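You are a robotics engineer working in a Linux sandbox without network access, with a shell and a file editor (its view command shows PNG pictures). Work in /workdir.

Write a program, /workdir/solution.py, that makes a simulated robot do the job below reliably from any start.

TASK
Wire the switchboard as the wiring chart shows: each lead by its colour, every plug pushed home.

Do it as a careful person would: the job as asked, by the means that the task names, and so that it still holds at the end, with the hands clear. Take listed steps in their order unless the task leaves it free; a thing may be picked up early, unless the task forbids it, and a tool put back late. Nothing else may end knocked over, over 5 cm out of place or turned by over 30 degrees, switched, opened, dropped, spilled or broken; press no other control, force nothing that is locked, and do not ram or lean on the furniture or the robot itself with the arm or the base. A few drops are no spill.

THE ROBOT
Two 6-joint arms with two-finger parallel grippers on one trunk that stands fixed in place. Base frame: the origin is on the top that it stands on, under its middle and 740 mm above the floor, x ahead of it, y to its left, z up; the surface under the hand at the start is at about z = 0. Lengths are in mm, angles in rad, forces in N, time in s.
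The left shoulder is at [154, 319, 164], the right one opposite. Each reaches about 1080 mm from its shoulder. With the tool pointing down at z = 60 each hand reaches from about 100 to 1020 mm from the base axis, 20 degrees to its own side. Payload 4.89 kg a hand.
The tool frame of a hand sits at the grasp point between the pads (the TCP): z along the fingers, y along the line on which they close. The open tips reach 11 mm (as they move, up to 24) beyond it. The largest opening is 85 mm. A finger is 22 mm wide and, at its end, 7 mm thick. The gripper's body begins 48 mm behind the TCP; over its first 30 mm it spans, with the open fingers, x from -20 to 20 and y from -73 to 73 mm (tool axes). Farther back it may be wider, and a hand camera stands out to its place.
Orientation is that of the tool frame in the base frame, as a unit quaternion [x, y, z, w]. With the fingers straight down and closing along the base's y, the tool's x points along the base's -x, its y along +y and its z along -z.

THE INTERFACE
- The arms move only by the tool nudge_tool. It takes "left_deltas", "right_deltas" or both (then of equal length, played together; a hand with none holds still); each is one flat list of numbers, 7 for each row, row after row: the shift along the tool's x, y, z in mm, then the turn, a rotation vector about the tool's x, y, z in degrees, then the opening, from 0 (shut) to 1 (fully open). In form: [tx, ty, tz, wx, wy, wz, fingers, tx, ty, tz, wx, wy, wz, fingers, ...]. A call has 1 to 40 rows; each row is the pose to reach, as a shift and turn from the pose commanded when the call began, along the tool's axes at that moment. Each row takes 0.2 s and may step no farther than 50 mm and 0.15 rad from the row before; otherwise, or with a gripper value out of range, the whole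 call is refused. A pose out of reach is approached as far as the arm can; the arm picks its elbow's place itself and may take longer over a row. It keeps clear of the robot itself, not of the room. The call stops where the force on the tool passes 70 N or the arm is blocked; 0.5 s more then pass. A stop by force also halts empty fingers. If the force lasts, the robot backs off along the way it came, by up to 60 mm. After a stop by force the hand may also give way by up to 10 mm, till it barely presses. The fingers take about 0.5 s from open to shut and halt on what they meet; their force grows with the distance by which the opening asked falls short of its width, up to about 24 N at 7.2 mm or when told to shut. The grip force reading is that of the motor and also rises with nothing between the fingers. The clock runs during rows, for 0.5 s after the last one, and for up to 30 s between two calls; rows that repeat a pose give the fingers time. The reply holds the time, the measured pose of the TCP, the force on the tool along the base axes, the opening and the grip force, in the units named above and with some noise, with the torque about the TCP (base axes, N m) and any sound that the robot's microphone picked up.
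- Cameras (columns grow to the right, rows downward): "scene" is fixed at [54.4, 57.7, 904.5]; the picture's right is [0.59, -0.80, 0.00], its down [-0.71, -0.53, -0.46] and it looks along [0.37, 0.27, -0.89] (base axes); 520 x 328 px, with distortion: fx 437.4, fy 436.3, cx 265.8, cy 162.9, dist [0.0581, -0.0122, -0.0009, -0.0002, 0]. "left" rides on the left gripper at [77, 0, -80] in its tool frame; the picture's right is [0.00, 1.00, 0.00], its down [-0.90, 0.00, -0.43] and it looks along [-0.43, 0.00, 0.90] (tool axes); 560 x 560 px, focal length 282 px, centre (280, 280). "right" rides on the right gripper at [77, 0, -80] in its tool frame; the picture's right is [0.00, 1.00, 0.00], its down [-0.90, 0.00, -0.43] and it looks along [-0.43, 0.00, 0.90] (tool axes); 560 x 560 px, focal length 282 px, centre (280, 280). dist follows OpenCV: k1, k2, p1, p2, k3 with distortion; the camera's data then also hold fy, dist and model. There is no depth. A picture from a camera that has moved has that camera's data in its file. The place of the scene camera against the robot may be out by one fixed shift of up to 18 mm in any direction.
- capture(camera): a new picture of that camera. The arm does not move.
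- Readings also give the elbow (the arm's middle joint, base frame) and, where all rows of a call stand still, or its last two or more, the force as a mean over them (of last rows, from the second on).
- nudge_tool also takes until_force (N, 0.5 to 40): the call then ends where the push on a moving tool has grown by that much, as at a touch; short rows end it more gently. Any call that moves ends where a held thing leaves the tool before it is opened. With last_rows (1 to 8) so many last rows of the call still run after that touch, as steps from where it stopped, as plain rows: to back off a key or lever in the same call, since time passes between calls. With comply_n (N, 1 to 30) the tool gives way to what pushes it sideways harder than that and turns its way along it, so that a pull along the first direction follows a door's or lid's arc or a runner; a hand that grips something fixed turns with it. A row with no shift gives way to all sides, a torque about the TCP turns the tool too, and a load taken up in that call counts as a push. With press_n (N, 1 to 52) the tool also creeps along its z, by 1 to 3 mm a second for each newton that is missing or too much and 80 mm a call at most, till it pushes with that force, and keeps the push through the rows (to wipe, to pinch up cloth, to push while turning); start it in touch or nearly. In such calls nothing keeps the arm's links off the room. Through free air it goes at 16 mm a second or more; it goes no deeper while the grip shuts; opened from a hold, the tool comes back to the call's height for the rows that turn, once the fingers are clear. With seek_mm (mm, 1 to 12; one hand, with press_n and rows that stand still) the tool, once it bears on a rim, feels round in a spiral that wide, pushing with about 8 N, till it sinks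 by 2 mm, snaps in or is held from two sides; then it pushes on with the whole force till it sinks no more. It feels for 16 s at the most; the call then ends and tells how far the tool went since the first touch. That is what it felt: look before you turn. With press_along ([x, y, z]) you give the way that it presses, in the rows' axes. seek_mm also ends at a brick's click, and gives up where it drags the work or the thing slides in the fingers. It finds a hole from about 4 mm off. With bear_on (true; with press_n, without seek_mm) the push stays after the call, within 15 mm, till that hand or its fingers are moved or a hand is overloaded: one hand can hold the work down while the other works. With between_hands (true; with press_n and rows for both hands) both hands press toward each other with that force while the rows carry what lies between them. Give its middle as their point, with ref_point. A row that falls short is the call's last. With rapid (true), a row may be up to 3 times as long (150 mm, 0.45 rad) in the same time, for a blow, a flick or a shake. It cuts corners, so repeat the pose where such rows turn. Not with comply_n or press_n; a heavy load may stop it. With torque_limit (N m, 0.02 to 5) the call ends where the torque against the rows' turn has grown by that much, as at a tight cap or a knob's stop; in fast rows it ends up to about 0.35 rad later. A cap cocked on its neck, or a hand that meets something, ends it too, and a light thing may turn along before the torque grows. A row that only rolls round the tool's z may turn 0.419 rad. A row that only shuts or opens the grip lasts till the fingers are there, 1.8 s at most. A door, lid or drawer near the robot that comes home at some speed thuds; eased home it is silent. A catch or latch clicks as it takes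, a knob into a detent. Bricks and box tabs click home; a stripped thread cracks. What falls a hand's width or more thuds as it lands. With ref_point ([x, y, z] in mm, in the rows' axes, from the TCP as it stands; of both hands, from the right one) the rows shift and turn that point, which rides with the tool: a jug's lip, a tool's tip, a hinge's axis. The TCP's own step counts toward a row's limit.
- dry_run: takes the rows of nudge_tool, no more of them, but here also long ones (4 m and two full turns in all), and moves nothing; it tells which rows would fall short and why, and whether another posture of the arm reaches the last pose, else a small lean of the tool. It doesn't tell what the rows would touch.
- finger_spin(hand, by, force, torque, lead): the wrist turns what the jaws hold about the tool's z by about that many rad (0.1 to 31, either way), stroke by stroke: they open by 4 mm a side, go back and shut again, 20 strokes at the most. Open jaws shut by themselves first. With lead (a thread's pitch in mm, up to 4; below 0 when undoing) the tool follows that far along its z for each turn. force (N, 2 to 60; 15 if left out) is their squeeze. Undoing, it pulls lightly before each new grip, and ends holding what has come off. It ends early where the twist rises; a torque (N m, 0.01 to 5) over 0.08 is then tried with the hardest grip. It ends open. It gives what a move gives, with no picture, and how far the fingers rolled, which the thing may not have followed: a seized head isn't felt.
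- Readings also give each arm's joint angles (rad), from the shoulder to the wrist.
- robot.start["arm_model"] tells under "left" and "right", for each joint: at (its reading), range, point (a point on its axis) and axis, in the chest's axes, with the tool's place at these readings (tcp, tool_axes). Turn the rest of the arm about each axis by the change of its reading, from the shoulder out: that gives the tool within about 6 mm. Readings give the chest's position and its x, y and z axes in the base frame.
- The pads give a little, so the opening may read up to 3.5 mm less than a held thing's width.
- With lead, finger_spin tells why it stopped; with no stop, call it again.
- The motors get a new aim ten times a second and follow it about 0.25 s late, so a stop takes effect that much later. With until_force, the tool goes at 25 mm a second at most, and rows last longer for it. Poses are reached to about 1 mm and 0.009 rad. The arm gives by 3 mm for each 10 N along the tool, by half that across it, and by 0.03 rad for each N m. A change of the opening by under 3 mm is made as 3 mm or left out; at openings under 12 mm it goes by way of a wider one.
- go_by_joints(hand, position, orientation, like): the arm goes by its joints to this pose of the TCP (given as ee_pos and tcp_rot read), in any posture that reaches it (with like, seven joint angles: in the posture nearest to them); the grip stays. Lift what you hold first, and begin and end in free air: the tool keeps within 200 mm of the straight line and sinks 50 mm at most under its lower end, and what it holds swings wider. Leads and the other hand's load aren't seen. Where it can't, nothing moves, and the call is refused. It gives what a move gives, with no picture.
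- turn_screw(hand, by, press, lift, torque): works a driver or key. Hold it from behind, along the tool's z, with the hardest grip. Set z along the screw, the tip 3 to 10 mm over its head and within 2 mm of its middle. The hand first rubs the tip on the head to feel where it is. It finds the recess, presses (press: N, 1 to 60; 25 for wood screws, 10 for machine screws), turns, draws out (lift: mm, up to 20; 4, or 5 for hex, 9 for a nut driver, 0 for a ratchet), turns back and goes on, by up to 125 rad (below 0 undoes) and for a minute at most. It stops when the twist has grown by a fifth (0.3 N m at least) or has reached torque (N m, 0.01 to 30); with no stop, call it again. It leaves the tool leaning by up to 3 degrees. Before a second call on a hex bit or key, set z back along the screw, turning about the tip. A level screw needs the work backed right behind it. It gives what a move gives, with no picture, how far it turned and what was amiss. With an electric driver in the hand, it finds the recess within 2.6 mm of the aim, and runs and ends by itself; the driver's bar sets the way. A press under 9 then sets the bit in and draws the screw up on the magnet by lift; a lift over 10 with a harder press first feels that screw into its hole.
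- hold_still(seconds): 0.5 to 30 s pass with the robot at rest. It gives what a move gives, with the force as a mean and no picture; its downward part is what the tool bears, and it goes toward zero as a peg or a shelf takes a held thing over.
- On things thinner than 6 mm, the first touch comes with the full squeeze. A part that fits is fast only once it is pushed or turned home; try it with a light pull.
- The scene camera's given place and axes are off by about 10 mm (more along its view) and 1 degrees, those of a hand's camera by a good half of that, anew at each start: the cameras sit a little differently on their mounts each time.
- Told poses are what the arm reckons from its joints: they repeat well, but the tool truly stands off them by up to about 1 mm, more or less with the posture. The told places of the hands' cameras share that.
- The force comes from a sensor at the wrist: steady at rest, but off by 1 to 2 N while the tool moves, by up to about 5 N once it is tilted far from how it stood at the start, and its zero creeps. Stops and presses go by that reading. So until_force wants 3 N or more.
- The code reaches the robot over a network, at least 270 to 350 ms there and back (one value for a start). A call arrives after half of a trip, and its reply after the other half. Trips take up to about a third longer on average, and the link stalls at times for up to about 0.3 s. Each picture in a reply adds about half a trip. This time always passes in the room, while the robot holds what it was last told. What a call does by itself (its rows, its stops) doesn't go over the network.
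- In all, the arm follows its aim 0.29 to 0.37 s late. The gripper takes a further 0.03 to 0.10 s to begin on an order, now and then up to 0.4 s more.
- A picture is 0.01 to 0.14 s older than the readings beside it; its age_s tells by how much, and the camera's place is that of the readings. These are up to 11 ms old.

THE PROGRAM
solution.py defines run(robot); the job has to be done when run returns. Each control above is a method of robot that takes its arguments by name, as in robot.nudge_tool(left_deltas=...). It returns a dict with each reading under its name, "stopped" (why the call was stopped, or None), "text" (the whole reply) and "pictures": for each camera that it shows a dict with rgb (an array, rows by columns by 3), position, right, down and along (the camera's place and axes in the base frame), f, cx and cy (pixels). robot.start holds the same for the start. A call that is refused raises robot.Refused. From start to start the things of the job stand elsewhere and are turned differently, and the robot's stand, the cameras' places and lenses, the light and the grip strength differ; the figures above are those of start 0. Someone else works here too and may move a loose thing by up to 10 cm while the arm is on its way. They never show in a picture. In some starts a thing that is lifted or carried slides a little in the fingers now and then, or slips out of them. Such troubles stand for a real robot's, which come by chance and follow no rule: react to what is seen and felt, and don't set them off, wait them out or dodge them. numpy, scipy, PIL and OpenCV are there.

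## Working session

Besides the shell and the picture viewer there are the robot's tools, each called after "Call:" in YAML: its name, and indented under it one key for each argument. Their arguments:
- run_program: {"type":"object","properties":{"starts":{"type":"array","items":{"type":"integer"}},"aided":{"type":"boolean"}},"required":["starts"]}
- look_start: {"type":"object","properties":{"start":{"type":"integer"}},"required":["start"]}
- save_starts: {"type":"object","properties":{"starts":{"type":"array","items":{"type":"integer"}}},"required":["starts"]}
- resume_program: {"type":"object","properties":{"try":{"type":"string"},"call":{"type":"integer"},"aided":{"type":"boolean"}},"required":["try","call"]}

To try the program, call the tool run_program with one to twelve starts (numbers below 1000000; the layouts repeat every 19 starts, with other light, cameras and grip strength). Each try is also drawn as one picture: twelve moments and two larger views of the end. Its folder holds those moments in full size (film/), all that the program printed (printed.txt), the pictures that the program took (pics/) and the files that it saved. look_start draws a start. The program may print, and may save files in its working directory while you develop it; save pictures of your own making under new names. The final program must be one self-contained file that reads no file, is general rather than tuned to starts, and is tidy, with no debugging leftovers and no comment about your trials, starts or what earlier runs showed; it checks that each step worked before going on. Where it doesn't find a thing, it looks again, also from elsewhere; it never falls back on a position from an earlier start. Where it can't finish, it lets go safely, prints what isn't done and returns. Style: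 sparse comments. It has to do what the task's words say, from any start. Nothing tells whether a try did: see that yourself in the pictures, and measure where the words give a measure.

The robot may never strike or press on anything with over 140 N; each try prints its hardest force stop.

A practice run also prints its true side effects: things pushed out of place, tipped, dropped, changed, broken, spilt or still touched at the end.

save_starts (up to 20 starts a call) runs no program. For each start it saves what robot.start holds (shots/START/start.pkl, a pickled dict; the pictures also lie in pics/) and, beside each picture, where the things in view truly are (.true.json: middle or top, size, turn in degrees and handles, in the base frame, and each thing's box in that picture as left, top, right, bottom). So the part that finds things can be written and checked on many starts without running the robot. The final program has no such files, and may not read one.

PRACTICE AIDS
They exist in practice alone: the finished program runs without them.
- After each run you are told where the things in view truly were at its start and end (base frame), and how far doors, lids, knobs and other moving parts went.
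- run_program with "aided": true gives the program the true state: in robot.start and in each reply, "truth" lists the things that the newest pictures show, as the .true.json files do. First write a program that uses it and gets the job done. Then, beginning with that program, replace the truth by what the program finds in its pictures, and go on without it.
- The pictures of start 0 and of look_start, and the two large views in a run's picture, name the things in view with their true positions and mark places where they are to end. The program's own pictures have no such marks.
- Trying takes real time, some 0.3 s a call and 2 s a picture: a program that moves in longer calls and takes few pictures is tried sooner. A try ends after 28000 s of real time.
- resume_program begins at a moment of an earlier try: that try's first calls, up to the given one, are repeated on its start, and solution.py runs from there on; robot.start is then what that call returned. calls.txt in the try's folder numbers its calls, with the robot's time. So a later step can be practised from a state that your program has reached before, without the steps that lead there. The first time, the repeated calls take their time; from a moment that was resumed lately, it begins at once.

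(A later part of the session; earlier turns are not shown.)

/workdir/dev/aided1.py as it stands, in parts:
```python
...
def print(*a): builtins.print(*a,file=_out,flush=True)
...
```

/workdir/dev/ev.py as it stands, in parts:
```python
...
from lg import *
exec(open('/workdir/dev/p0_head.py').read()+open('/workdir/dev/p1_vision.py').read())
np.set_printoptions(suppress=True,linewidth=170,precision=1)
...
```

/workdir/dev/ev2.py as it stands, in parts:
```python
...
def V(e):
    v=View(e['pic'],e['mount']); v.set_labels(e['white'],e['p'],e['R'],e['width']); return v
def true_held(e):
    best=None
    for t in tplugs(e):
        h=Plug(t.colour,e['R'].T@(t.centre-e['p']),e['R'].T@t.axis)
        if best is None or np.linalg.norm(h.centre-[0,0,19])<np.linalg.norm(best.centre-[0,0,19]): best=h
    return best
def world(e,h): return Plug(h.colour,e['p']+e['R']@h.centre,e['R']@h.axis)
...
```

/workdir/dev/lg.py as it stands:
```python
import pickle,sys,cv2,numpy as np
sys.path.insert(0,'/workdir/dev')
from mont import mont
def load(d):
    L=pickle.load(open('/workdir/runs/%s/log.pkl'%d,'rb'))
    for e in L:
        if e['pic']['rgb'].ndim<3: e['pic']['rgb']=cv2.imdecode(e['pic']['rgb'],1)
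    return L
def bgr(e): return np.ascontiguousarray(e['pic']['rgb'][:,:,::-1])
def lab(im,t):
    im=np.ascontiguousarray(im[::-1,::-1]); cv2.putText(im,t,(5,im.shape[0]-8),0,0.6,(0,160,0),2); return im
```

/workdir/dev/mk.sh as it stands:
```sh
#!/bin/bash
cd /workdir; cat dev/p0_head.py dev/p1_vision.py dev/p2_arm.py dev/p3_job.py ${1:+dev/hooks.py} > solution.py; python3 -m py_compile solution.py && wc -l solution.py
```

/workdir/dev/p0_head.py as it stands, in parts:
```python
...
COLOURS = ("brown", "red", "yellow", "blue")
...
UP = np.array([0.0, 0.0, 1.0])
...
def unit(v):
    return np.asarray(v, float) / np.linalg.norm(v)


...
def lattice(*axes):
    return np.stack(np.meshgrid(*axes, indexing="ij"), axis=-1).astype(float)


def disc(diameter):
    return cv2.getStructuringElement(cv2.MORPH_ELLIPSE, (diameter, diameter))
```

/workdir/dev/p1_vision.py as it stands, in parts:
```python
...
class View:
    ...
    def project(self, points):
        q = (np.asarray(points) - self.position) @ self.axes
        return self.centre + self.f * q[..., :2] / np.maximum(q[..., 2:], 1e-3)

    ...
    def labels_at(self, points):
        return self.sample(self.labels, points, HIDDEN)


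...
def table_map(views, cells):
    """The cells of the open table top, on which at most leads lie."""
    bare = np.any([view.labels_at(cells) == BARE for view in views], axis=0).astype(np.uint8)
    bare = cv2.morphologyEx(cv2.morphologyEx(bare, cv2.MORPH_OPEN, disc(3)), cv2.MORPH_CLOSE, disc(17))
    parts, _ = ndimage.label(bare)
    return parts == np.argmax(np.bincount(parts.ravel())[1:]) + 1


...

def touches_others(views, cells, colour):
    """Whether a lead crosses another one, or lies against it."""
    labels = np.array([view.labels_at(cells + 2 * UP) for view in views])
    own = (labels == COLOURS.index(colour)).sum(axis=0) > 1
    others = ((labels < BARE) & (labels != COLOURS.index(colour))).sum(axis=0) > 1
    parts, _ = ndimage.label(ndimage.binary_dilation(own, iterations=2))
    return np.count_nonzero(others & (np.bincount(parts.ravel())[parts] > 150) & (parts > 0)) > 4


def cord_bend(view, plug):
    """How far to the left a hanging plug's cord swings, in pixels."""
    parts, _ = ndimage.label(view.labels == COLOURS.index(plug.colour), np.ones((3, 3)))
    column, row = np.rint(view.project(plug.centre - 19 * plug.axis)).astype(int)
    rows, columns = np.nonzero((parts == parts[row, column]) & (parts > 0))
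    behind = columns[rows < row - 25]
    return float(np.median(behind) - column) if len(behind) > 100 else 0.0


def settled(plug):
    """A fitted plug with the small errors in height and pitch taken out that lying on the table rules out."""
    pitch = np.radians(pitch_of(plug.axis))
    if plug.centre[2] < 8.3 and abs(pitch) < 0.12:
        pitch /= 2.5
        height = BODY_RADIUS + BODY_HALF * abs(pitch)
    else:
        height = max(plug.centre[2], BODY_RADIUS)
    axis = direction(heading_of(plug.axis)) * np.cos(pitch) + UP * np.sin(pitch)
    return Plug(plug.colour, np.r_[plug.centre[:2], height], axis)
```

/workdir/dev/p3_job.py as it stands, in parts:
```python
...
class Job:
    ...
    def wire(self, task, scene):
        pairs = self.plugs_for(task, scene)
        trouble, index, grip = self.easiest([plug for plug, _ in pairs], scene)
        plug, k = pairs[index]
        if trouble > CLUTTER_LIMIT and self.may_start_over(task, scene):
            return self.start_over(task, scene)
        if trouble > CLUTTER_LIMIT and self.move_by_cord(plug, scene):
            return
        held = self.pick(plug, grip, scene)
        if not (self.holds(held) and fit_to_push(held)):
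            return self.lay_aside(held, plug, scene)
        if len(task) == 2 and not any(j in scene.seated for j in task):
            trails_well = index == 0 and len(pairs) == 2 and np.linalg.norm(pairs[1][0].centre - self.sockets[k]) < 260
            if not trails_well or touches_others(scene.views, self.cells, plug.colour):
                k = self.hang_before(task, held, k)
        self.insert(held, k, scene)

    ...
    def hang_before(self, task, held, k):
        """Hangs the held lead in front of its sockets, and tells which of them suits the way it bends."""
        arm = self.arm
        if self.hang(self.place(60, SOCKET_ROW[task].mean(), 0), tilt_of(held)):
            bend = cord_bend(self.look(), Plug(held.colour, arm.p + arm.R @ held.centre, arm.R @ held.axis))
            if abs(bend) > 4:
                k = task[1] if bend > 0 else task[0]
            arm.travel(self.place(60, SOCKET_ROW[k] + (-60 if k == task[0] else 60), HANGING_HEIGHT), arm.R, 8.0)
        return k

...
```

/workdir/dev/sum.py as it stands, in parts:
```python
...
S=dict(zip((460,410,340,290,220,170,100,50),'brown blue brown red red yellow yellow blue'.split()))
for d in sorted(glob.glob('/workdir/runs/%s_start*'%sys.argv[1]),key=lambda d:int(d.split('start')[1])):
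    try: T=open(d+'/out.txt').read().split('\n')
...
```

```bash
cd /workdir && cat runs/017_start47/out.txt | cut -c1-200 | head -120
```

```text
  map_table wall 569 mount [ 0.5  0.  -0.2 -0.5 -2.2 -5.4] sockets [430.2 459.9  36. ] [430.6  49.9  36. ]
   read_scene 3 views in proud[] [br(387,159,6 h6 p-0) br(394,91,6 h5 p0) re(360,416,6 h-34 p-1) re(326,360,6 h-36 p-0) ye(390,238,6 h13 p0) ye(374,304,6 h14 p0) bl(363,469,7 h6 p-1) bl(394,14,6 h-1 p
  > park [[0 2] ] t51
    plan_grip br(387,159,6 h6 p-0) [G(3, 22, 0, 0, 0) 0.0]
     close_on [-0.8  0.2 -0.3] w12.0 F[0.1 0.6 1.6]
    free_spot [254.7 150.9  25. ]
   > hang [[244.8  50.9  25. ] 0.1] t74
     hanging [246.   51.1 256.4] 
   read_scene 3 views in proud[] [br(236,49,6 h-28 p-0) br(257,151,7 h-3 p-2) re(326,360,6 h-36 p-0) re(359,418,7 h-36 p-1) ye(390,238,6 h13 p0) ye(375,305,6 h14 p0) bl(363,469,6 h6 p-1) bl(394,14,6 h
  > wire [[5 6] ] t101
    plan_grip ye(390,238,6 h13 p0) [G(3, 22, 0, 0, 0) 0.0]
     close_on [ 0.2  0.6 -0.5] w12.0 F[1. 1. 1.]
    holds held(-2.6,18.3,t-0) TRUE held(-1.3,18.1,t0) w12.0
   > insert [held(-2.6,18.3,t-0) 6 ] t120
     holds held(-2.6,18.3,t-0) TRUE held(-1.2,17.9,t-3) w12.0
     press 21  SNAP [415.1  99.8  53.2] F[-20.8  -0.5   3. ]
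    out 1 yellow 1.1
   read_scene 3 views in6 proud[] [br(236,49,6 h-28 p0) br(257,151,7 h-2 p-2) re(360,417,6 h-35 p-1) re(326,360,6 h-36 p-0) ye(350,238,6 h57 p-1) bl(395,14,6 h-1 p-0) bl(363,469,6 h6 p-1)]
  > wire [[5 6] ] t145
    plan_grip ye(350,238,6 h57 p-1) [G(3, 22, 0, 0, 0) 0.0]
     close_on [-0.   0.2 -0.6] w12.9 F[ 0.7 -0.2  1. ]
    holds held(-2.8,18.1,t-0) TRUE held(-2.3,17.6,t-0) w12.9
   > insert [held(-2.8,18.1,t-0) 5 ] t166
     holds held(-2.8,18.1,t-0) TRUE held(-2.6,18.2,t1) w12.9
     press 21  SNAP [414.6 169.9  54.2] F[-20.    1.1   7.2]
    out 1 yellow 0.2
   read_scene 3 views in56 proud[] [br(236,50,6 h-27 p-0) br(257,151,7 h-2 p-2) re(360,417,6 h-34 p-1) re(326,360,6 h-36 p-0) bl(363,469,6 h6 p-1) bl(394,14,6 h-1 p-0)]
  > wire [[3 4] ] t190
    plan_grip re(326,360,6 h-36 p-0) [G(3, 22, 0, 0, 0) 0.0]
     close_on [ 0.1  0.2 -0.5] w12.0 F[0.1 0.7 1.2]
    holds held(-3.0,18.2,t-0) TRUE held(-3.2,18.6,t0) w12.0
   > insert [held(-3.0,18.2,t-0) 4 ] t211
     holds held(-3.0,18.2,t-0) TRUE held(-2.8,18.7,t1) w12.0
     press 21  SNAP [414.  219.8  54.7] F[-19.4   0.    7.8]
    out 1 red -0.2
   read_scene 3 views in456 proud[] [br(236,49,6 h-28 p-0) br(257,151,7 h-2 p-2) re(389,354,7 h34 p-2) bl(394,14,6 h-2 p-0) bl(371,359,6 h53 p-1)]
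  > wire [[3 4] ] t234
    plan_grip re(389,354,7 h34 p-2) [G(-5, 18, 0, 20, 10) 69.0]
   > start_over [[3 4] ] t234
     close_on [-0.3  0.  -0.6] w12.0 F[0.  2.5 0.6]
!!  heard: pop [384.8 219.4  52.3] ['start_over']
     > hang [[370.4 254.8   0. ] 0.0] t252
     hanging [370.7 254.3 255.4] 
     bend -10.0
     hang_before 4->3 !! other socket
    > insert [held(-3.3,16.4,t0) 3 ] t259
      holds held(-3.3,16.4,t0) TRUE held(-2.3,16.3,t-0) w12.0
      press 21  SNAP [415.1 289.7  52.9] F[-19.    0.4   5.9]
    out 1 red -0.8
    start_over !! done
   read_scene 3 views in356 proud[] [br(236,49,6 h-28 p-1) br(257,151,7 h-2 p-2) re(318,264,9 h-121 p6) bl(394,14,6 h-1 p-0) bl(328,200,6 h-75 p0)]
  > wire [[3 4] ] t286
    plan_grip re(318,264,9 h-121 p6) [G(3, 22, 0, 6, -5) 23.0]
     close_on [-0.5  0.3  0.1] w12.0 F[-0.1  0.1  1.5]
    holds held(-3.1,19.0,t-2) TRUE held(-4.2,17.6,t2) w12.0
   > insert [held(-3.1,19.0,t-2) 4 ] t309
     holds held(-3.1,19.0,t-2) TRUE held(-3.8,18.3,t1) w12.0
     press 21  SNAP [412.9 219.8  55.2] F[-19.7   0.3   6.2]
    out 1 red -0.6
   read_scene 3 views in3456 proud[] [br(236,49,6 h-28 p0) br(257,151,7 h-2 p-2) bl(395,14,6 h-2 p-0) bl(329,198,6 h-76 p0)]
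  > wire [[1] ] t336
    plan_grip bl(329,198,6 h-76 p0) [G(3, 17.5, 0, -5, 5) 16.0]
!! close_on Trouble('a finger came down on something') [328.5 198.1  34.3] 17.1
 > recover [] t353
   read_scene 3 views in3456 proud[] [br(257,151,7 h-2 p-2) br(236,49,6 h-28 p0) bl(395,14,6 h-1 p-0) bl(327,197,6 h-76 p1)]
  > wire [[1] ] t364
    plan_grip bl(327,197,6 h-76 p1) [G(3, 17.5, 0, 0, 10) 31.0]
   > move_by_cord [bl(327,197,6 h-76 p1) ] t364
     plan_grip bl(318,235,2 h-77 p-0) [G(0, 16, 0, 12, 0) 4.0]
     close_on [ 0.6  0.5 -0.3] w3.3 F[ 0.7 -0.1  1.2]
    > lay_aside [held(-39.4,28.8,t0) bl(327,197,6 h-76 p1) ] t380
      free_spot [247.7 225.8  25. ]
   read_scene 3 views in3456 proud[] [br(235,49,6 h-28 p0) br(257,151,7 h-3 p-2) bl(395,14,6 h-2 p-0) bl(276,199,6 h-63 p0)]
  > wire [[1] ] t401
    plan_grip bl(276,199,6 h-63 p0) [G(3, 22, 0, 0, 0) 0.0]
     close_on [ 0.9 -0.3 -0.4] w12.3 F[0.7 0.  1.5]
    holds held(-2.2,18.4,t0) TRUE held(-2.9,18.2,t-0) w12.0
   > insert [held(-2.2,18.4,t0) 1 ] t418
     holds held(-2.2,18.4,t0) TRUE held(-2.6,18.2,t0) w12.3
     press 21  SNAP [414.7 410.   54.6] F[-19.8   0.8   6. ]
    out 1 blue -0.9
   read_scene 3 views in13456 proud[] [br(257,151,7 h-2 p-2) br(236,49,6 h-28 p0) bl(395,14,6 h-2 p-0)]
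  > wire [[0 2] ] t442
    plan_grip br(257,151,7 h-2 p-2) [G(3, 22, 0, 0, 0) 0.0]
     close_on [ 0.4 -0.  -0.3] w12.0 F[ 0.3 -0.2  1.6]
    holds held(-2.8,18.1,t1) TRUE held(-2.1,17.7,t4) w12.0
    > hang [[370.2 399.8   0. ] 1.4] t461
     hanging [370.7 399.6 254.2] 
     bend 2.0
    hang_before 0->0
   > insert [held(-2.8,18.1,t1) 0 ] t472
     holds held(-2.8,18.1,t1) TRUE held(-2.5,17.3,t4) w12.0
     press 21  SNAP [413.8 456.8  54.2] F[-19.1   0.8   7.5]
    out 1 brown -1.2
   read_scene 3 views in013456 proud[] [br(378,381,6 h-17 p0) bl(395,14,6 h-2 p-0)]
  > wire [[0 2] ] t497
    plan_grip br(378,381,6 h-17 p0) [G(11, 18, 0, 6, 0) 0.0]
     close_on [ 0.   0.3 -0.4] w12.9 F[ 0.9 -0.4  1.3]
    holds held(-11.0,20.6,t6) TRUE held(-11.0,20.5,t6) w12.9
   > insert [held(-11.0,20.6,t6) 2 ] t517
     holds held(-11.0,20.6,t6) TRUE held(-10.1,20.4,t7) w12.9
     press 21  SNAP [404.5 340.1  55.1] F[-19.1  -0.1   4.9]
    out 1 brown -1.1
   read_scene 3 views in0123456 proud[] [bl(395,14,6 h-2 p-0)]
  > wire [[7] ] t539
    plan_grip bl(395,14,6 h-2 p-0) [G(3, 22, 0, 0, 0) 0.0]
     close_on [-0.1 -0.2 -0.3] w12.0 F[ 0.3 -0.3  1. ]
    holds held(-3.0,18.4,t-0) TRUE held(-1.5,18.3,t0) w12.0
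   > insert [held(-3.0,18.4,t-0) 7 ] t554
     holds held(-3.0,18.4,t-0) TRUE held(-1.8,18.4,t1) w12.0
     press 21  SNAP [414.7  49.8  55.2] F[-18.4   1.    4.9]
    out 1 blue 0.5
   read_scene 3 views in01234567 proud[] []
 > push_again [6 ye(417,100,36 h-2 p0)] t577
   close_on [0.5 0.4 0.5] w12.0 F[0.2 0.4 1. ]
   press 25  none [413.8 100.5  53.9] F[-24.9   1.7   7.4]
    out 1 yellow 0.9
 > push_again [5 ye(417,170,36 h-0 p0)] t600
   close_on [ 0.5 -0.2  0.2] w12.9 F[ 0.2 -0.6  1. ]
   press 25  none [414.7 169.8  52.5] F[-24.3  -1.5   7.3]
```

```bash
cd /workdir && cat runs/017_start45/out.txt | cut -c1-220 | sed -n 1,150p | grep -vE "close_on|holds|out 1|press 2"; cat dev/show.py dev/seq.py dev/ev2.py
```

```text
  map_table wall 570 mount [ 0.2 -0.4 -0.2 -3.8  0.5  4.4] sockets [430.1 460.9  36. ] [430.2  50.9  36. ]
   read_scene 3 views in proud[] [br(317,118,6 h42 p-0) br(264,167,9 h48 p1) re(333,397,6 h-13 p1) re(317,331,6 h-14 p-0) ye(348,252,6 h13 p-0) ye(363,186,6 h13 p-0) bl(328,443,6 h9 p-0) bl(395,-2,6 h6 p-1)]
  > park [[0 2] ] t53
    plan_grip br(264,167,9 h48 p1) [G(11, 18, 0, 6, 0) 1.0]
    free_spot [227.3 123.9  25. ]
   > hang [[217.3  23.9  25. ] 5.8] t77
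     hanging [217.5  24.  256.1] 
   read_scene 3 views in proud[] [br(203,-2,6 h-45 p-1) br(240,125,6 h-0 p-1) re(318,331,6 h-14 p-0) re(331,398,7 h-11 p-2) ye(348,252,6 h13 p-0) ye(363,186,6 h13 p-0) bl(328,443,6 h9 p-0) bl(395,-2,6 h6 p-1)]
  > wire [[5 6] ] t103
    plan_grip ye(363,186,6 h13 p-0) [G(3, 22, 0, 0, 0) 0.0]
   > insert [held(-3.5,18.1,t-1) 6 ] t125
   read_scene 3 views in6 proud[] [br(203,-2,6 h-45 p-1) br(240,124,6 h-1 p-1) re(318,331,6 h-14 p0) re(331,398,7 h-11 p-2) ye(346,232,6 h56 p0) bl(328,443,6 h9 p-1) bl(395,-2,6 h6 p-1)]
  > wire [[5 6] ] t153
    plan_grip ye(346,232,6 h56 p0) [G(3, 22, 0, 0, 0) 0.0]
   > insert [held(-3.3,17.9,t-1) 5 ] t176
   read_scene 3 views in56 proud[] [br(203,-2,6 h-45 p-1) br(240,124,6 h-1 p-0) re(333,397,6 h-13 p-0) re(318,331,6 h-14 p0) bl(328,443,6 h9 p-0) bl(395,-2,6 h6 p-1)]
  > wire [[3 4] ] t200
    plan_grip re(318,331,6 h-14 p0) [G(3, 22, 0, 0, 0) 0.0]
   > insert [held(-2.7,18.0,t-0) 4 ] t218
   read_scene 3 views in456 proud[] [br(204,-2,6 h-44 p-0) br(240,124,6 h-1 p-1) re(334,358,6 h65 p0) bl(395,-2,6 h7 p-1) bl(328,443,6 h9 p-0)]
  > wire [[3 4] ] t242
    plan_grip re(334,358,6 h65 p0) [G(3, 22, 0, 0, 0) 0.0]
   > insert [held(-2.6,17.8,t0) 3 ] t260
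   read_scene 3 views in3456 proud[] [br(203,-2,6 h-44 p-1) br(240,124,6 h-1 p-1) bl(328,443,6 h10 p-0) bl(395,-2,6 h6 p-1)]
  > wire [[1] ] t286
    plan_grip bl(328,443,6 h10 p-0) [G(3, 22, 0, 0, 0) 0.0]
   > insert [held(-2.6,18.0,t0) 1 ] t305
   read_scene 3 views in13456 proud[] [br(203,-2,6 h-44 p-1) br(240,124,6 h-1 p-1) bl(395,-2,6 h6 p-1)]
  > wire [[0 2] ] t329
    plan_grip br(240,124,6 h-1 p-1) [G(3, 22, 0, 0, 0) 0.0]
    > hang [[370.1 400.9   0. ] 0.4] t347
     hanging [370.4 401.1 253.8] 
     bend 7.0
    hang_before 0->2 !! other socket
   > insert [held(-3.0,17.7,t0) 2 ] t358
    out 3 brown 1.4
   read_scene 3 views in123456 proud[] [br(394,360,6 h68 p0) bl(395,-2,6 h7 p-0)]
  > wire [[0 2] ] t384
    plan_grip br(394,360,6 h68 p0) [None inf]
   > start_over [[0 2] ] t384
!!  heard: pop [381.6 340.3  52.7] ['start_over']
     > hang [[370.1 400.9   0. ] 0.2] t404
     hanging [371.4 400.8 255.4] 
     bend 5.0
     hang_before 2->2
    > insert [held(-3.0,17.3,t0) 2 ] t411
    start_over !! done
    out 3 brown 1.3
   read_scene 3 views in123456 proud[] [br(394,360,6 h68 p0) bl(395,-2,6 h7 p-1)]
  > wire [[0 2] ] t435
    plan_grip br(394,360,6 h68 p0) [None inf]
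   > start_over [[0 2] ] t435
!!  heard: pop [382.3 340.3  53.2] ['start_over']
     > hang [[370.1 400.9   0. ] 0.0] t452
     hanging [369.6 400.5 255.2] 
     bend 4.0
     hang_before 2->2
    > insert [held(-3.5,17.6,t0) 2 ] t459
    start_over !! done
    out 3 brown 2.1
   read_scene 3 views in123456 proud[] [br(395,359,6 h67 p0) bl(395,-2,6 h7 p-1)]
  > wire [[0 2] ] t485
    plan_grip br(395,359,6 h67 p0) [None inf]
   > start_over [[0 2] ] t485
!!  heard: pop [381.5 341.   53.1] ['start_over']
     > hang [[370.1 400.9   0. ] 0.3] t502
     hanging [370.8 400.7 254.7] 
     bend 5.0
     hang_before 2->2
    > insert [held(-2.5,17.1,t0) 2 ] t510
    start_over !! done
    out 3 brown 1.3
   read_scene 3 views in123456 proud[] [br(396,358,6 h66 p0) bl(395,-3,6 h7 p-1)]
  > wire [[7] ] t536
    plan_grip bl(395,-3,6 h7 p-1) [G(3, 22, 0, -5, -5) 0.0]
   > insert [held(-2.2,19.7,t-5) 7 ] t553
    out 3 brown 5.7
   read_scene 3 views in1234567 proud[2] [br(396,358,6 h66 p0)]
 > push_again [2 br(411,341,36 h0 p-0)] t578
    out 3 brown 4.8
   read_scene 3 views in1234567 proud[] [br(396,358,6 h65 p0)]
  > wire [[0 2] ] t608
    plan_grip br(396,358,6 h65 p0) [None inf]
   > start_over [[0 2] ] t608
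!!  heard: pop [379.1 340.7  53.1] ['start_over']
     > hang [[370.1 400.9   0. ] 0.2] t625
     hanging [369.9 401.3 255.2] 
     bend 5.0
     hang_before 2->2
    > insert [held(-2.8,17.6,t0) 2 ] t632
     > lay_aside [held(-2.8,17.6,t0) br(330,341,6 h0 p-0) ] t638
       free_spot [325.3 457.9  25. ]
    start_over !! done
   read_scene 3 views in134567 proud[] [br(333,460,6 h2 p-1) br(352,375,6 h-8 p0)]
  > wire [[0 2] ] t658
    plan_grip br(352,375,6 h-8 p0) [G(3, 22, 0, 0, 0) 0.0]
import sys,pickle,cv2,numpy as np
# usage: show.py run t0 t1 [tag] [crop x0 y0 x1 y1] [cols] -> v/show.png
run=sys.argv[1]; t0,t1=float(sys.argv[2]),float(sys.argv[3]); tag=sys.argv[4] if len(sys.argv)>4 and sys.argv[4]!='-' else None
crop=list(map(int,sys.argv[5:9])) if len(sys.argv)>8 else None
L=pickle.load(open(f'runs/{run}/log.pkl','rb')); ims=[]
for i,e in enumerate(L):
    if t0<=e['time']<=t1 and (tag is None or e['tag'] in tag.split(',')):
        im=cv2.imdecode(e['pic']['rgb'],1)[:,:,::-1].copy()
        if crop: im=im[crop[1]:crop[3],crop[0]:crop[2]]; s=400/im.shape[1]; im=cv2.resize(im,None,fx=s,fy=s,interpolation=cv2.INTER_CUBIC)
        cv2.putText(im,'%d %s t%.0f'%(i,e['tag'],e['time']),(3,14),0,0.5,(0,255,0),1); ims.append(im)
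cols=int(sys.argv[9]) if len(sys.argv)>9 else (3 if not crop else 4)
print(len(ims)); ims=ims[:cols*4]
while len(ims)%cols and len(ims)>cols: ims.append(ims[0]*0)
out=np.vstack([np.hstack(ims[i:i+cols]) for i in range(0,len(ims),cols)])
cv2.imwrite('v/show.png',out)
# usage: seq.py run t0 t1 [y] -> middle survey views
import sys; exec(open('/workdir/dev/ev2.py').read())
L=load(sys.argv[1]); y=float(sys.argv[4]) if len(sys.argv)>4 else 255
E=[e for e in L if e['tag']=='survey' and abs(e['p'][1]-y)<30 and abs(e['p'][2]-225)<10 and float(sys.argv[2])<=e['time']<=float(sys.argv[3])]
ims=[]
for e in E[:12]:
    im=bgr(e)[0:330,:].copy(); im=cv2.resize(im,None,fx=0.75,fy=0.75,interpolation=cv2.INTER_AREA); cv2.putText(im,'t%.0f'%e['time'],(3,14),0,0.5,(0,255,0),1); ims.append(im)
while len(ims)%4: ims.append(ims[0]*0)
cv2.imwrite('/workdir/v/show.png',np.vstack([np.hstack(ims[i:i+4]) for i in range(0,len(ims),4)]))
exec(open('/workdir/dev/ev.py').read())
exec(open('/workdir/dev/p3_job.py').read().split('class Job')[0])
def V(e):
    v=View(e['pic'],e['mount']); v.set_labels(e['white'],e['p'],e['R'],e['width']); return v
def true_held(e):
    best=None
    for t in tplugs(e):
        h=Plug(t.colour,e['R'].T@(t.centre-e['p']),e['R'].T@t.axis)
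        if best is None or np.linalg.norm(h.centre-[0,0,19])<np.linalg.norm(best.centre-[0,0,19]): best=h
    return best
def world(e,h): return Plug(h.colour,e['p']+e['R']@h.centre,e['R']@h.axis)
def crop(v,plug,half=60,z=3,others=(),labels=False):
    c=v.project(plug.centre).astype(int); x0,y0=max(c[0]-half,0),max(c[1]-half,0)
    im=(PAL[v.labels] if labels else v.rgb[:,:,::-1])[y0:y0+2*half,x0:x0+2*half]
    im=cv2.resize(np.ascontiguousarray(im),None,fx=z,fy=z,interpolation=cv2.INTER_NEAREST if labels else cv2.INTER_CUBIC)
    out=np.zeros((2*half*z,2*half*z,3),np.uint8); out[:im.shape[0],:im.shape[1]]=im
    g=lattice(np.arange(2*half*z),np.arange(2*half*z)).reshape(-1,2); px=(g+0.5)/z-0.5+[x0,y0]
    for pl,col in zip([plug,*others],[(0,255,0),(255,0,255),(255,255,0)]):
        d=outline_distance(v,pl,px); m=np.abs(d)<0.5/z; out[g[m,1].astype(int),g[m,0].astype(int)]=col
    return out
```

```bash
cd /workdir && cat > dev/hv.py <<'E'
import sys,glob; exec(open('/workdir/dev/ev2.py').read())
ims=[]
for d in sorted(glob.glob('/workdir/runs/%s_start*'%sys.argv[1])):
    L=load(d.split('/')[-1])
    for e in [e for e in L if e['tag']=='hang_before'][:2]:
        im=cv2.resize(bgr(e)[60:460,100:460],None,fx=1.0,fy=1.0); cv2.putText(im,'%s t%.0f'%(d.split('start')[1],e['time']),(3,14),0,0.5,(0,255,0),1); ims.append(im)
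        print(d.split('start')[1],e['time'],e['p'],[(t['name'],t['centre'],t['yaw'],t['tilt']) for t in e['truth'] if t['name'].endswith('plug') and t['centre'][2]>15 and t['centre'][0]<410])
ims=ims[:10]
while len(ims)%5: ims.append(ims[0]*0)
cv2.imwrite('/workdir/v/show.png',np.vstack([np.hstack(ims[i:i+5]) for i in range(0,len(ims),5)]))
E
python3 dev/hv.py 017
```

```text
102 344.9 [369.6 400.2 254.1] [('brown plug', [374.0, 400.0, 236.0], -90.0, 88), ('brown plug', [290.0, 352.0, 40.0], 134.0, 18)]
26 358.7 [370.8 399.7 255.9] [('brown plug', [374.0, 399.0, 238.0], -90.0, 88), ('brown plug', [291.0, 355.0, 41.0], 134.0, 17)]
28 256.0 [368.  255.1 254.6] [('red plug', [322.0, 251.0, 30.0], 53.0, 14), ('red plug', [372.0, 255.0, 238.0], -90.0, 91)]
28 449.9 [368.2 400.  255.8] [('brown plug', [373.0, 401.0, 240.0], -90.0, 88), ('brown plug', [289.0, 350.0, 44.0], 130.0, 20)]
45 355.3 [370.4 401.1 253.8] [('brown plug', [375.0, 401.0, 236.0], -90.0, 89), ('brown plug', [290.0, 353.0, 39.0], 132.0, 18)]
45 408.9 [371.4 400.8 255.4] [('brown plug', [376.0, 401.0, 238.0], -90.0, 89), ('brown plug', [308.0, 357.0, 38.0], 135.0, 18)]
47 256.6 [370.7 254.3 255.4] [('red plug', [295.0, 256.0, 34.0], 52.0, 7), ('red plug', [373.0, 254.0, 239.0], -90.0, 90)]
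47 469.5 [370.7 399.6 254.2] [('brown plug', [374.0, 399.0, 237.0], -90.0, 87), ('brown plug', [292.0, 354.0, 40.0], 132.0, 18)]
5120 258.9 [369.  256.9 254.8] [('red plug', [319.0, 266.0, 32.0], 45.0, 15), ('red plug', [373.0, 257.0, 238.0], -90.0, 91)]
5120 398.2 [369.  400.3 255.7] [('brown plug', [373.0, 400.0, 239.0], -90.0, 88), ('brown plug', [290.0, 354.0, 41.0], 130.0, 18)]
```

View /workdir/v/show.png

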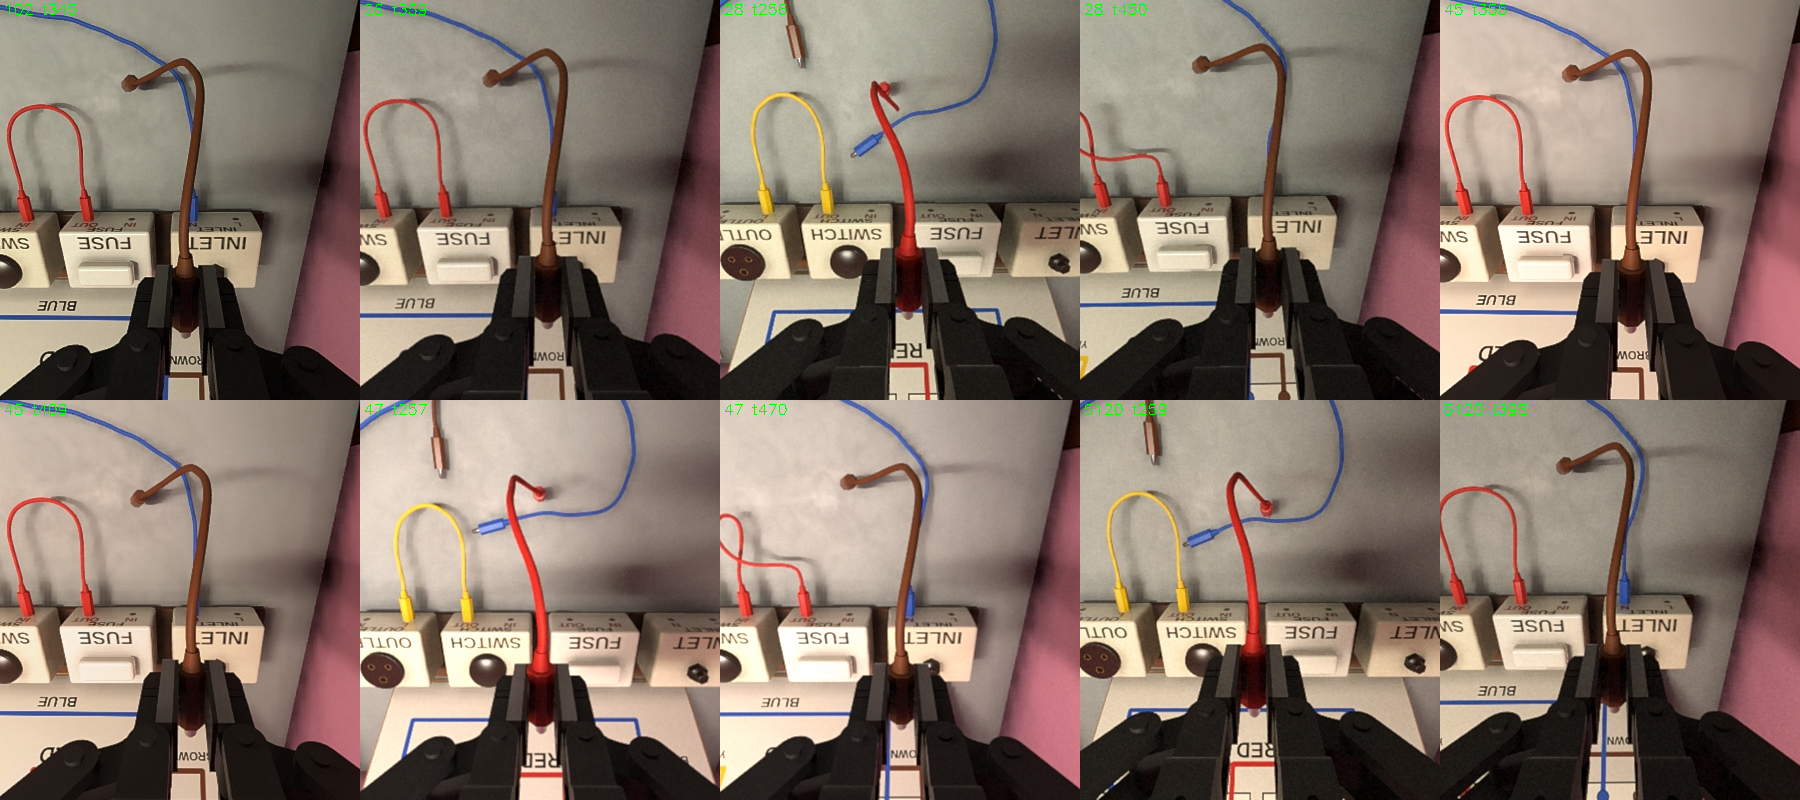

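```bash
cd /workdir && python3 - <<'E'
import re
s=open('dev/p1_vision.py').read()
a=s.index('def cord_bend'); b=s.index('def settled')
s=s[:a]+'''def cord_bend(view, plug):
    """How far a hanging lead bows out to the left of the line between its ends, in pixels."""
    own = (view.labels == COLOURS.index(plug.colour)).astype(np.uint8)
    start = end = view.project(plug.centre - 19 * plug.axis)
    own[int(start[1]):] = 0
    reached = own * cv2.circle(np.zeros_like(own), (int(start[0]), int(start[1])), 6, 1, -1)
    while (front := cv2.dilate(reached, disc(5)) * own - reached).any():
        reached += front
        end = np.argwhere(front).mean(axis=0)[::-1]
    if np.linalg.norm(end - start) < 80:
        return 0.0
    return float((np.argwhere(reached)[:, ::-1] - start).mean(axis=0) @ (unit(end - start)[::-1] * [-1, 1]))


'''+s[b:]
open('dev/p1_vision.py','w').write(s)
s=open('dev/p3_job.py').read()
s=s.replace('''            if abs(bend) > 4:
                k = task[1] if bend > 0 else task[0]''','''            if abs(bend) > 5:
                k = task[0] if bend > 0 else task[1]''')
open('dev/p3_job.py','w').write(s)
E
cat dev/ev.py; python3 --version; cat > dev/t1.py <<'E'
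import sys,glob; exec(open('/workdir/dev/ev2.py').read())
for d in sorted(glob.glob('/workdir/runs/%s_start*'%sys.argv[1])):
    L=load(d.split('/')[-1])
    for e in [e for e in L if e['tag']=='hang_before']:
        h=true_held(e); h=h._replace(axis=np.array([-1.,0,0])); print(d[-9:],h.colour,cord_bend(V(e),world(e,h)))
E
python3 dev/t1.py 017; python3 dev/show.py 017_start47 40 52 survey
```

```text
import sys,time; sys.path.insert(0,'/workdir/dev')
from lg import *
exec(open('/workdir/dev/p0_head.py').read()+open('/workdir/dev/p1_vision.py').read())
np.set_printoptions(suppress=True,linewidth=170,precision=1)
def tplugs(e,col=None):
    out=[]
    for t in e['truth']:
        if t['name'].endswith(' plug') and (col is None or t['name'].startswith(col)):
            p=np.radians(t['tilt']-90); a=direction(t['yaw']+90)*np.cos(p)+UP*np.sin(p); out.append(Plug(t['name'].split()[0],np.array(t['centre'])-0.4*a,a))
    return out
def err(p,t):
    s=unit(np.cross(UP,t.axis)); F=np.array([t.axis,s,np.cross(t.axis,s)]); a=F@p.axis
    return np.r_[F@(p.centre-t.centre),np.degrees(np.arctan2(a[1],a[0])),np.degrees(np.arcsin(a[2]))]
def setup(run):
    L=load(run); cal=[View(e['pic'],np.zeros(6)) for e in L if e['tag']=='cal']
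    mount,S=calibrate(cal,find_sockets(cal[0]))
    white=table_white(cal,S)
    def V(e):
        v=View(e['pic'],mount); v.set_labels(white,e['p'],e['R'],e['width']); return v
    return L,mount,S,white,V
PAL=np.array([(20,70,130),(0,0,255),(0,220,240),(255,60,0),(200,200,200),(90,130,90),(0,0,0)],np.uint8)
RUNS=['010_start1']+['011_start%d'%k for k in (0,2,3,4,7,12,13)]
Python 3.13.15
_start102 brown 34.94830692558184
7_start26 brown 37.538964649227616
7_start28 red -4.0459808354645475
7_start28 brown 38.199183756491635
7_start45 brown 40.58254942792206
7_start45 brown 36.81752371978034
7_start45 brown 36.24816496685181
7_start45 brown 37.005923168208625
7_start45 brown 35.33014472531113
7_start47 red -10.539571169306122
7_start47 brown 33.771007088240204
start5120 red -15.646275427153263
start5120 brown 22.467689088597126
3
```

View /workdir/v/show.png

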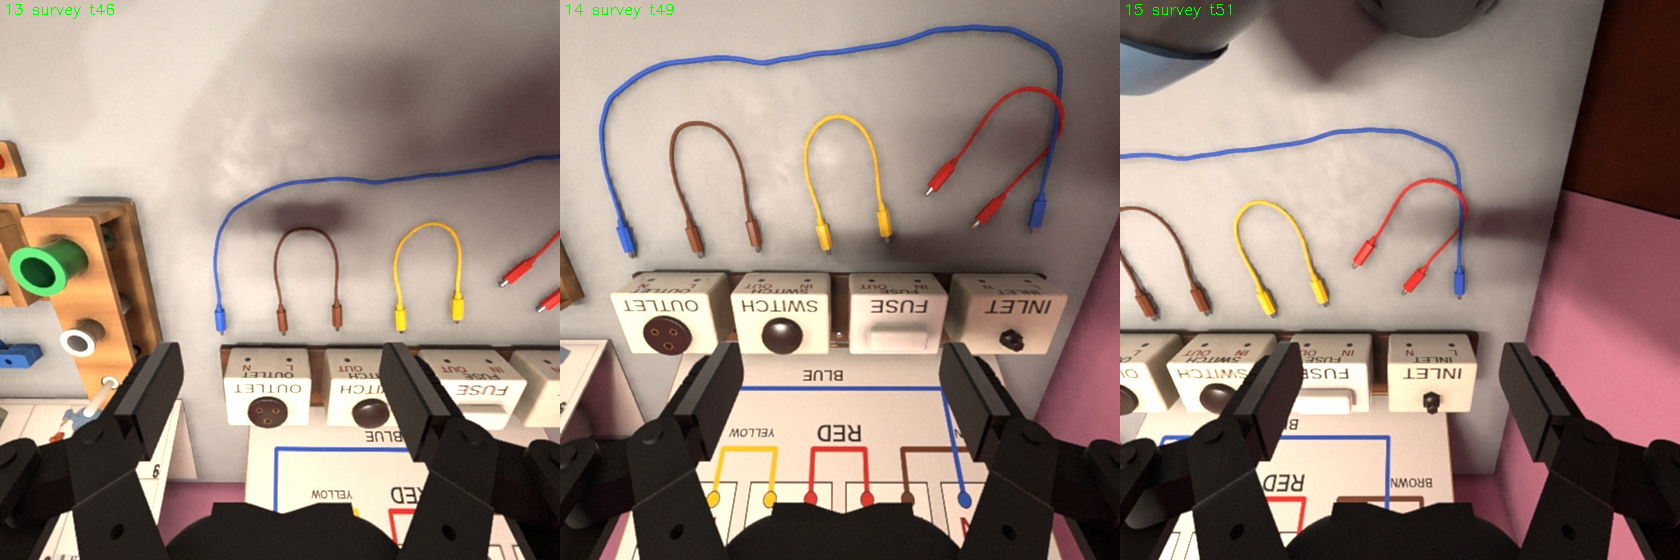

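```bash
cd /workdir && python3 - <<'E'
s=open('dev/p1_vision.py').read()
a=s.index('def touches_others'); b=s.index('def cord_bend')
s=s[:a]+'''def touches_others(views, cells, table, colour):
    """Whether a lead crosses another one, or lies against it."""
    for view in views:
        labels = view.labels_at(cells + 2 * UP)
        parts = [ndimage.label(table & (labels == k))[0] for k in range(len(COLOURS))]
        leads = [(part > 0) & (np.bincount(part.ravel())[part] > 40) for part in parts]
        own = leads.pop(COLOURS.index(colour))
        if np.any(ndimage.binary_dilation(own, iterations=3) & np.any(leads, axis=0)):
            return True
    return False


'''+s[b:]
open('dev/p1_vision.py','w').write(s)
s=open('dev/p3_job.py').read()
s=s.replace("touches_others(scene.views, self.cells, plug.colour)","touches_others(scene.views, self.cells, self.table, plug.colour)")
open('dev/p3_job.py','w').write(s)
E
cat > dev/t2.py <<'E'
import sys,glob; exec(open('/workdir/dev/ev2.py').read())
cells=lattice(430+np.arange(-420,140,2),255+np.arange(-440,380,2),[0])[:,:,0]
ims=[]
for d in sorted(glob.glob('/workdir/runs/01[3-7]_start*'),key=lambda d:int(d.split('start')[1])%19):
    L=load(d.split('/')[-1]); s=int(d.split('start')[1])
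    table=table_map([V(e) for e in L if e['tag']=='map_table'],cells)&(cells[...,0]<421)
    S=[e for e in L if e['tag']=='survey']
    print(s%19,s,[''.join(c[0]+c[1] if touches_others([V(e) for e in S[i:i+3]],cells,table,c) else '--' for c in COLOURS) for i in (0,3,9)])
E
python3 dev/t2.py
```

```text
1 1 ['--re--bl', 'brre--bl', 'brre--bl']
2 2 ['--------', 'br----bl', 'br----bl']
3 250 ['br----bl', 'br----bl', 'br----bl']
3 3 ['br----bl', 'br----bl', 'br----bl']
4 4 ['br----bl', 'br----bl', 'br----bl']
5 3007 ['--------', 'br----bl', 'br----bl']
5 5 ['--------', 'br----bl', 'br----bl']
6 6 ['--------', 'br----bl', 'br----bl']
7 26 ['br--yebl', 'br--yebl', 'br----bl']
7 26 ['br--yebl', 'br--yebl', 'br----bl']
7 102 ['br--yebl', 'br----bl', 'br----bl']
7 102 ['br--yebl', 'br----bl', 'br----bl']
7 26 ['br--yebl', 'br----bl', 'br----bl']
7 45 ['br--yebl', 'br----bl', 'br----bl']
7 7 ['br--yebl', 'br--ye--', 'br----bl']
7 102 ['br--yebl', 'br----bl', 'br----bl']
8 8 ['--------', 'br----bl', 'br----bl']
9 5120 ['--re--bl', 'brre--bl', 'brre--bl']
9 5120 ['--re--bl', 'brre--bl', 'brre--bl']
9 47 ['--re--bl', 'brre--bl', 'brreyebl']
9 28 ['--re--bl', 'brre--bl', 'brre--bl']
9 9 ['--re--bl', 'brre--bl', 'brreyebl']
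9 47 ['--re--bl', 'brre--bl', 'brre--bl']
9 47 ['--re--bl', 'brre--bl', 'brre--bl']
10 10 ['--------', '--re--bl', 'brre--bl']
10 29 ['--------', 'br----bl', 'br----bl']
11 11 ['--------', 'br----bl', 'br----bl']
12 12 ['br--yebl', 'br----bl', 'br----bl']
13 13 ['br--ye--', 'br----bl', 'br----bl']
14 14 ['----yebl', 'br--yebl', 'br----bl']
14 33 ['----yebl', 'br--yebl', 'br----bl']
15 1003 ['brreyebl', 'brreyebl', 'br----bl']
15 15 ['brreyebl', 'brreyebl', 'br----bl']
16 6001 ['br--ye--', 'br----bl', 'br----bl']
16 16 ['br--ye--', 'br----bl', 'br----bl']
17 17 ['br----bl', 'br----bl', 'br----bl']
17 4444 ['br----bl', 'br----bl', 'br----bl']
17 17 ['br----bl', 'br----bl', 'br----bl']
17 2031 ['br----bl', 'br----bl', 'br----bl']
18 18 ['brreye--', 'brreyebl', 'br----bl']
```

```bash
cd /workdir && cat > dev/t3.py <<'E'
import sys,glob; exec(open('/workdir/dev/ev2.py').read())
ims={}
for d in sorted(glob.glob('/workdir/runs/01[2-7]_start*')):
    s=int(d.split('start')[1])%19
    try: L=load(d.split('/')[-1]); e=[e for e in L if e['tag']=='survey'][1]
    except Exception: continue
    im=cv2.resize(bgr(e)[0:340,:],None,fx=0.7,fy=0.7,interpolation=cv2.INTER_AREA); cv2.putText(im,str(s),(3,14),0,0.5,(0,255,0),1); ims[s]=im
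ims=[ims[k] for k in sorted(ims)]
while len(ims)%5: ims.append(ims[0]*0)
cv2.imwrite('/workdir/v/show.png',np.vstack([np.hstack(ims[i:i+5]) for i in range(0,len(ims),5)]))
E
python3 dev/t3.py; dev/mk.sh h
```

```text
1270 solution.py
```

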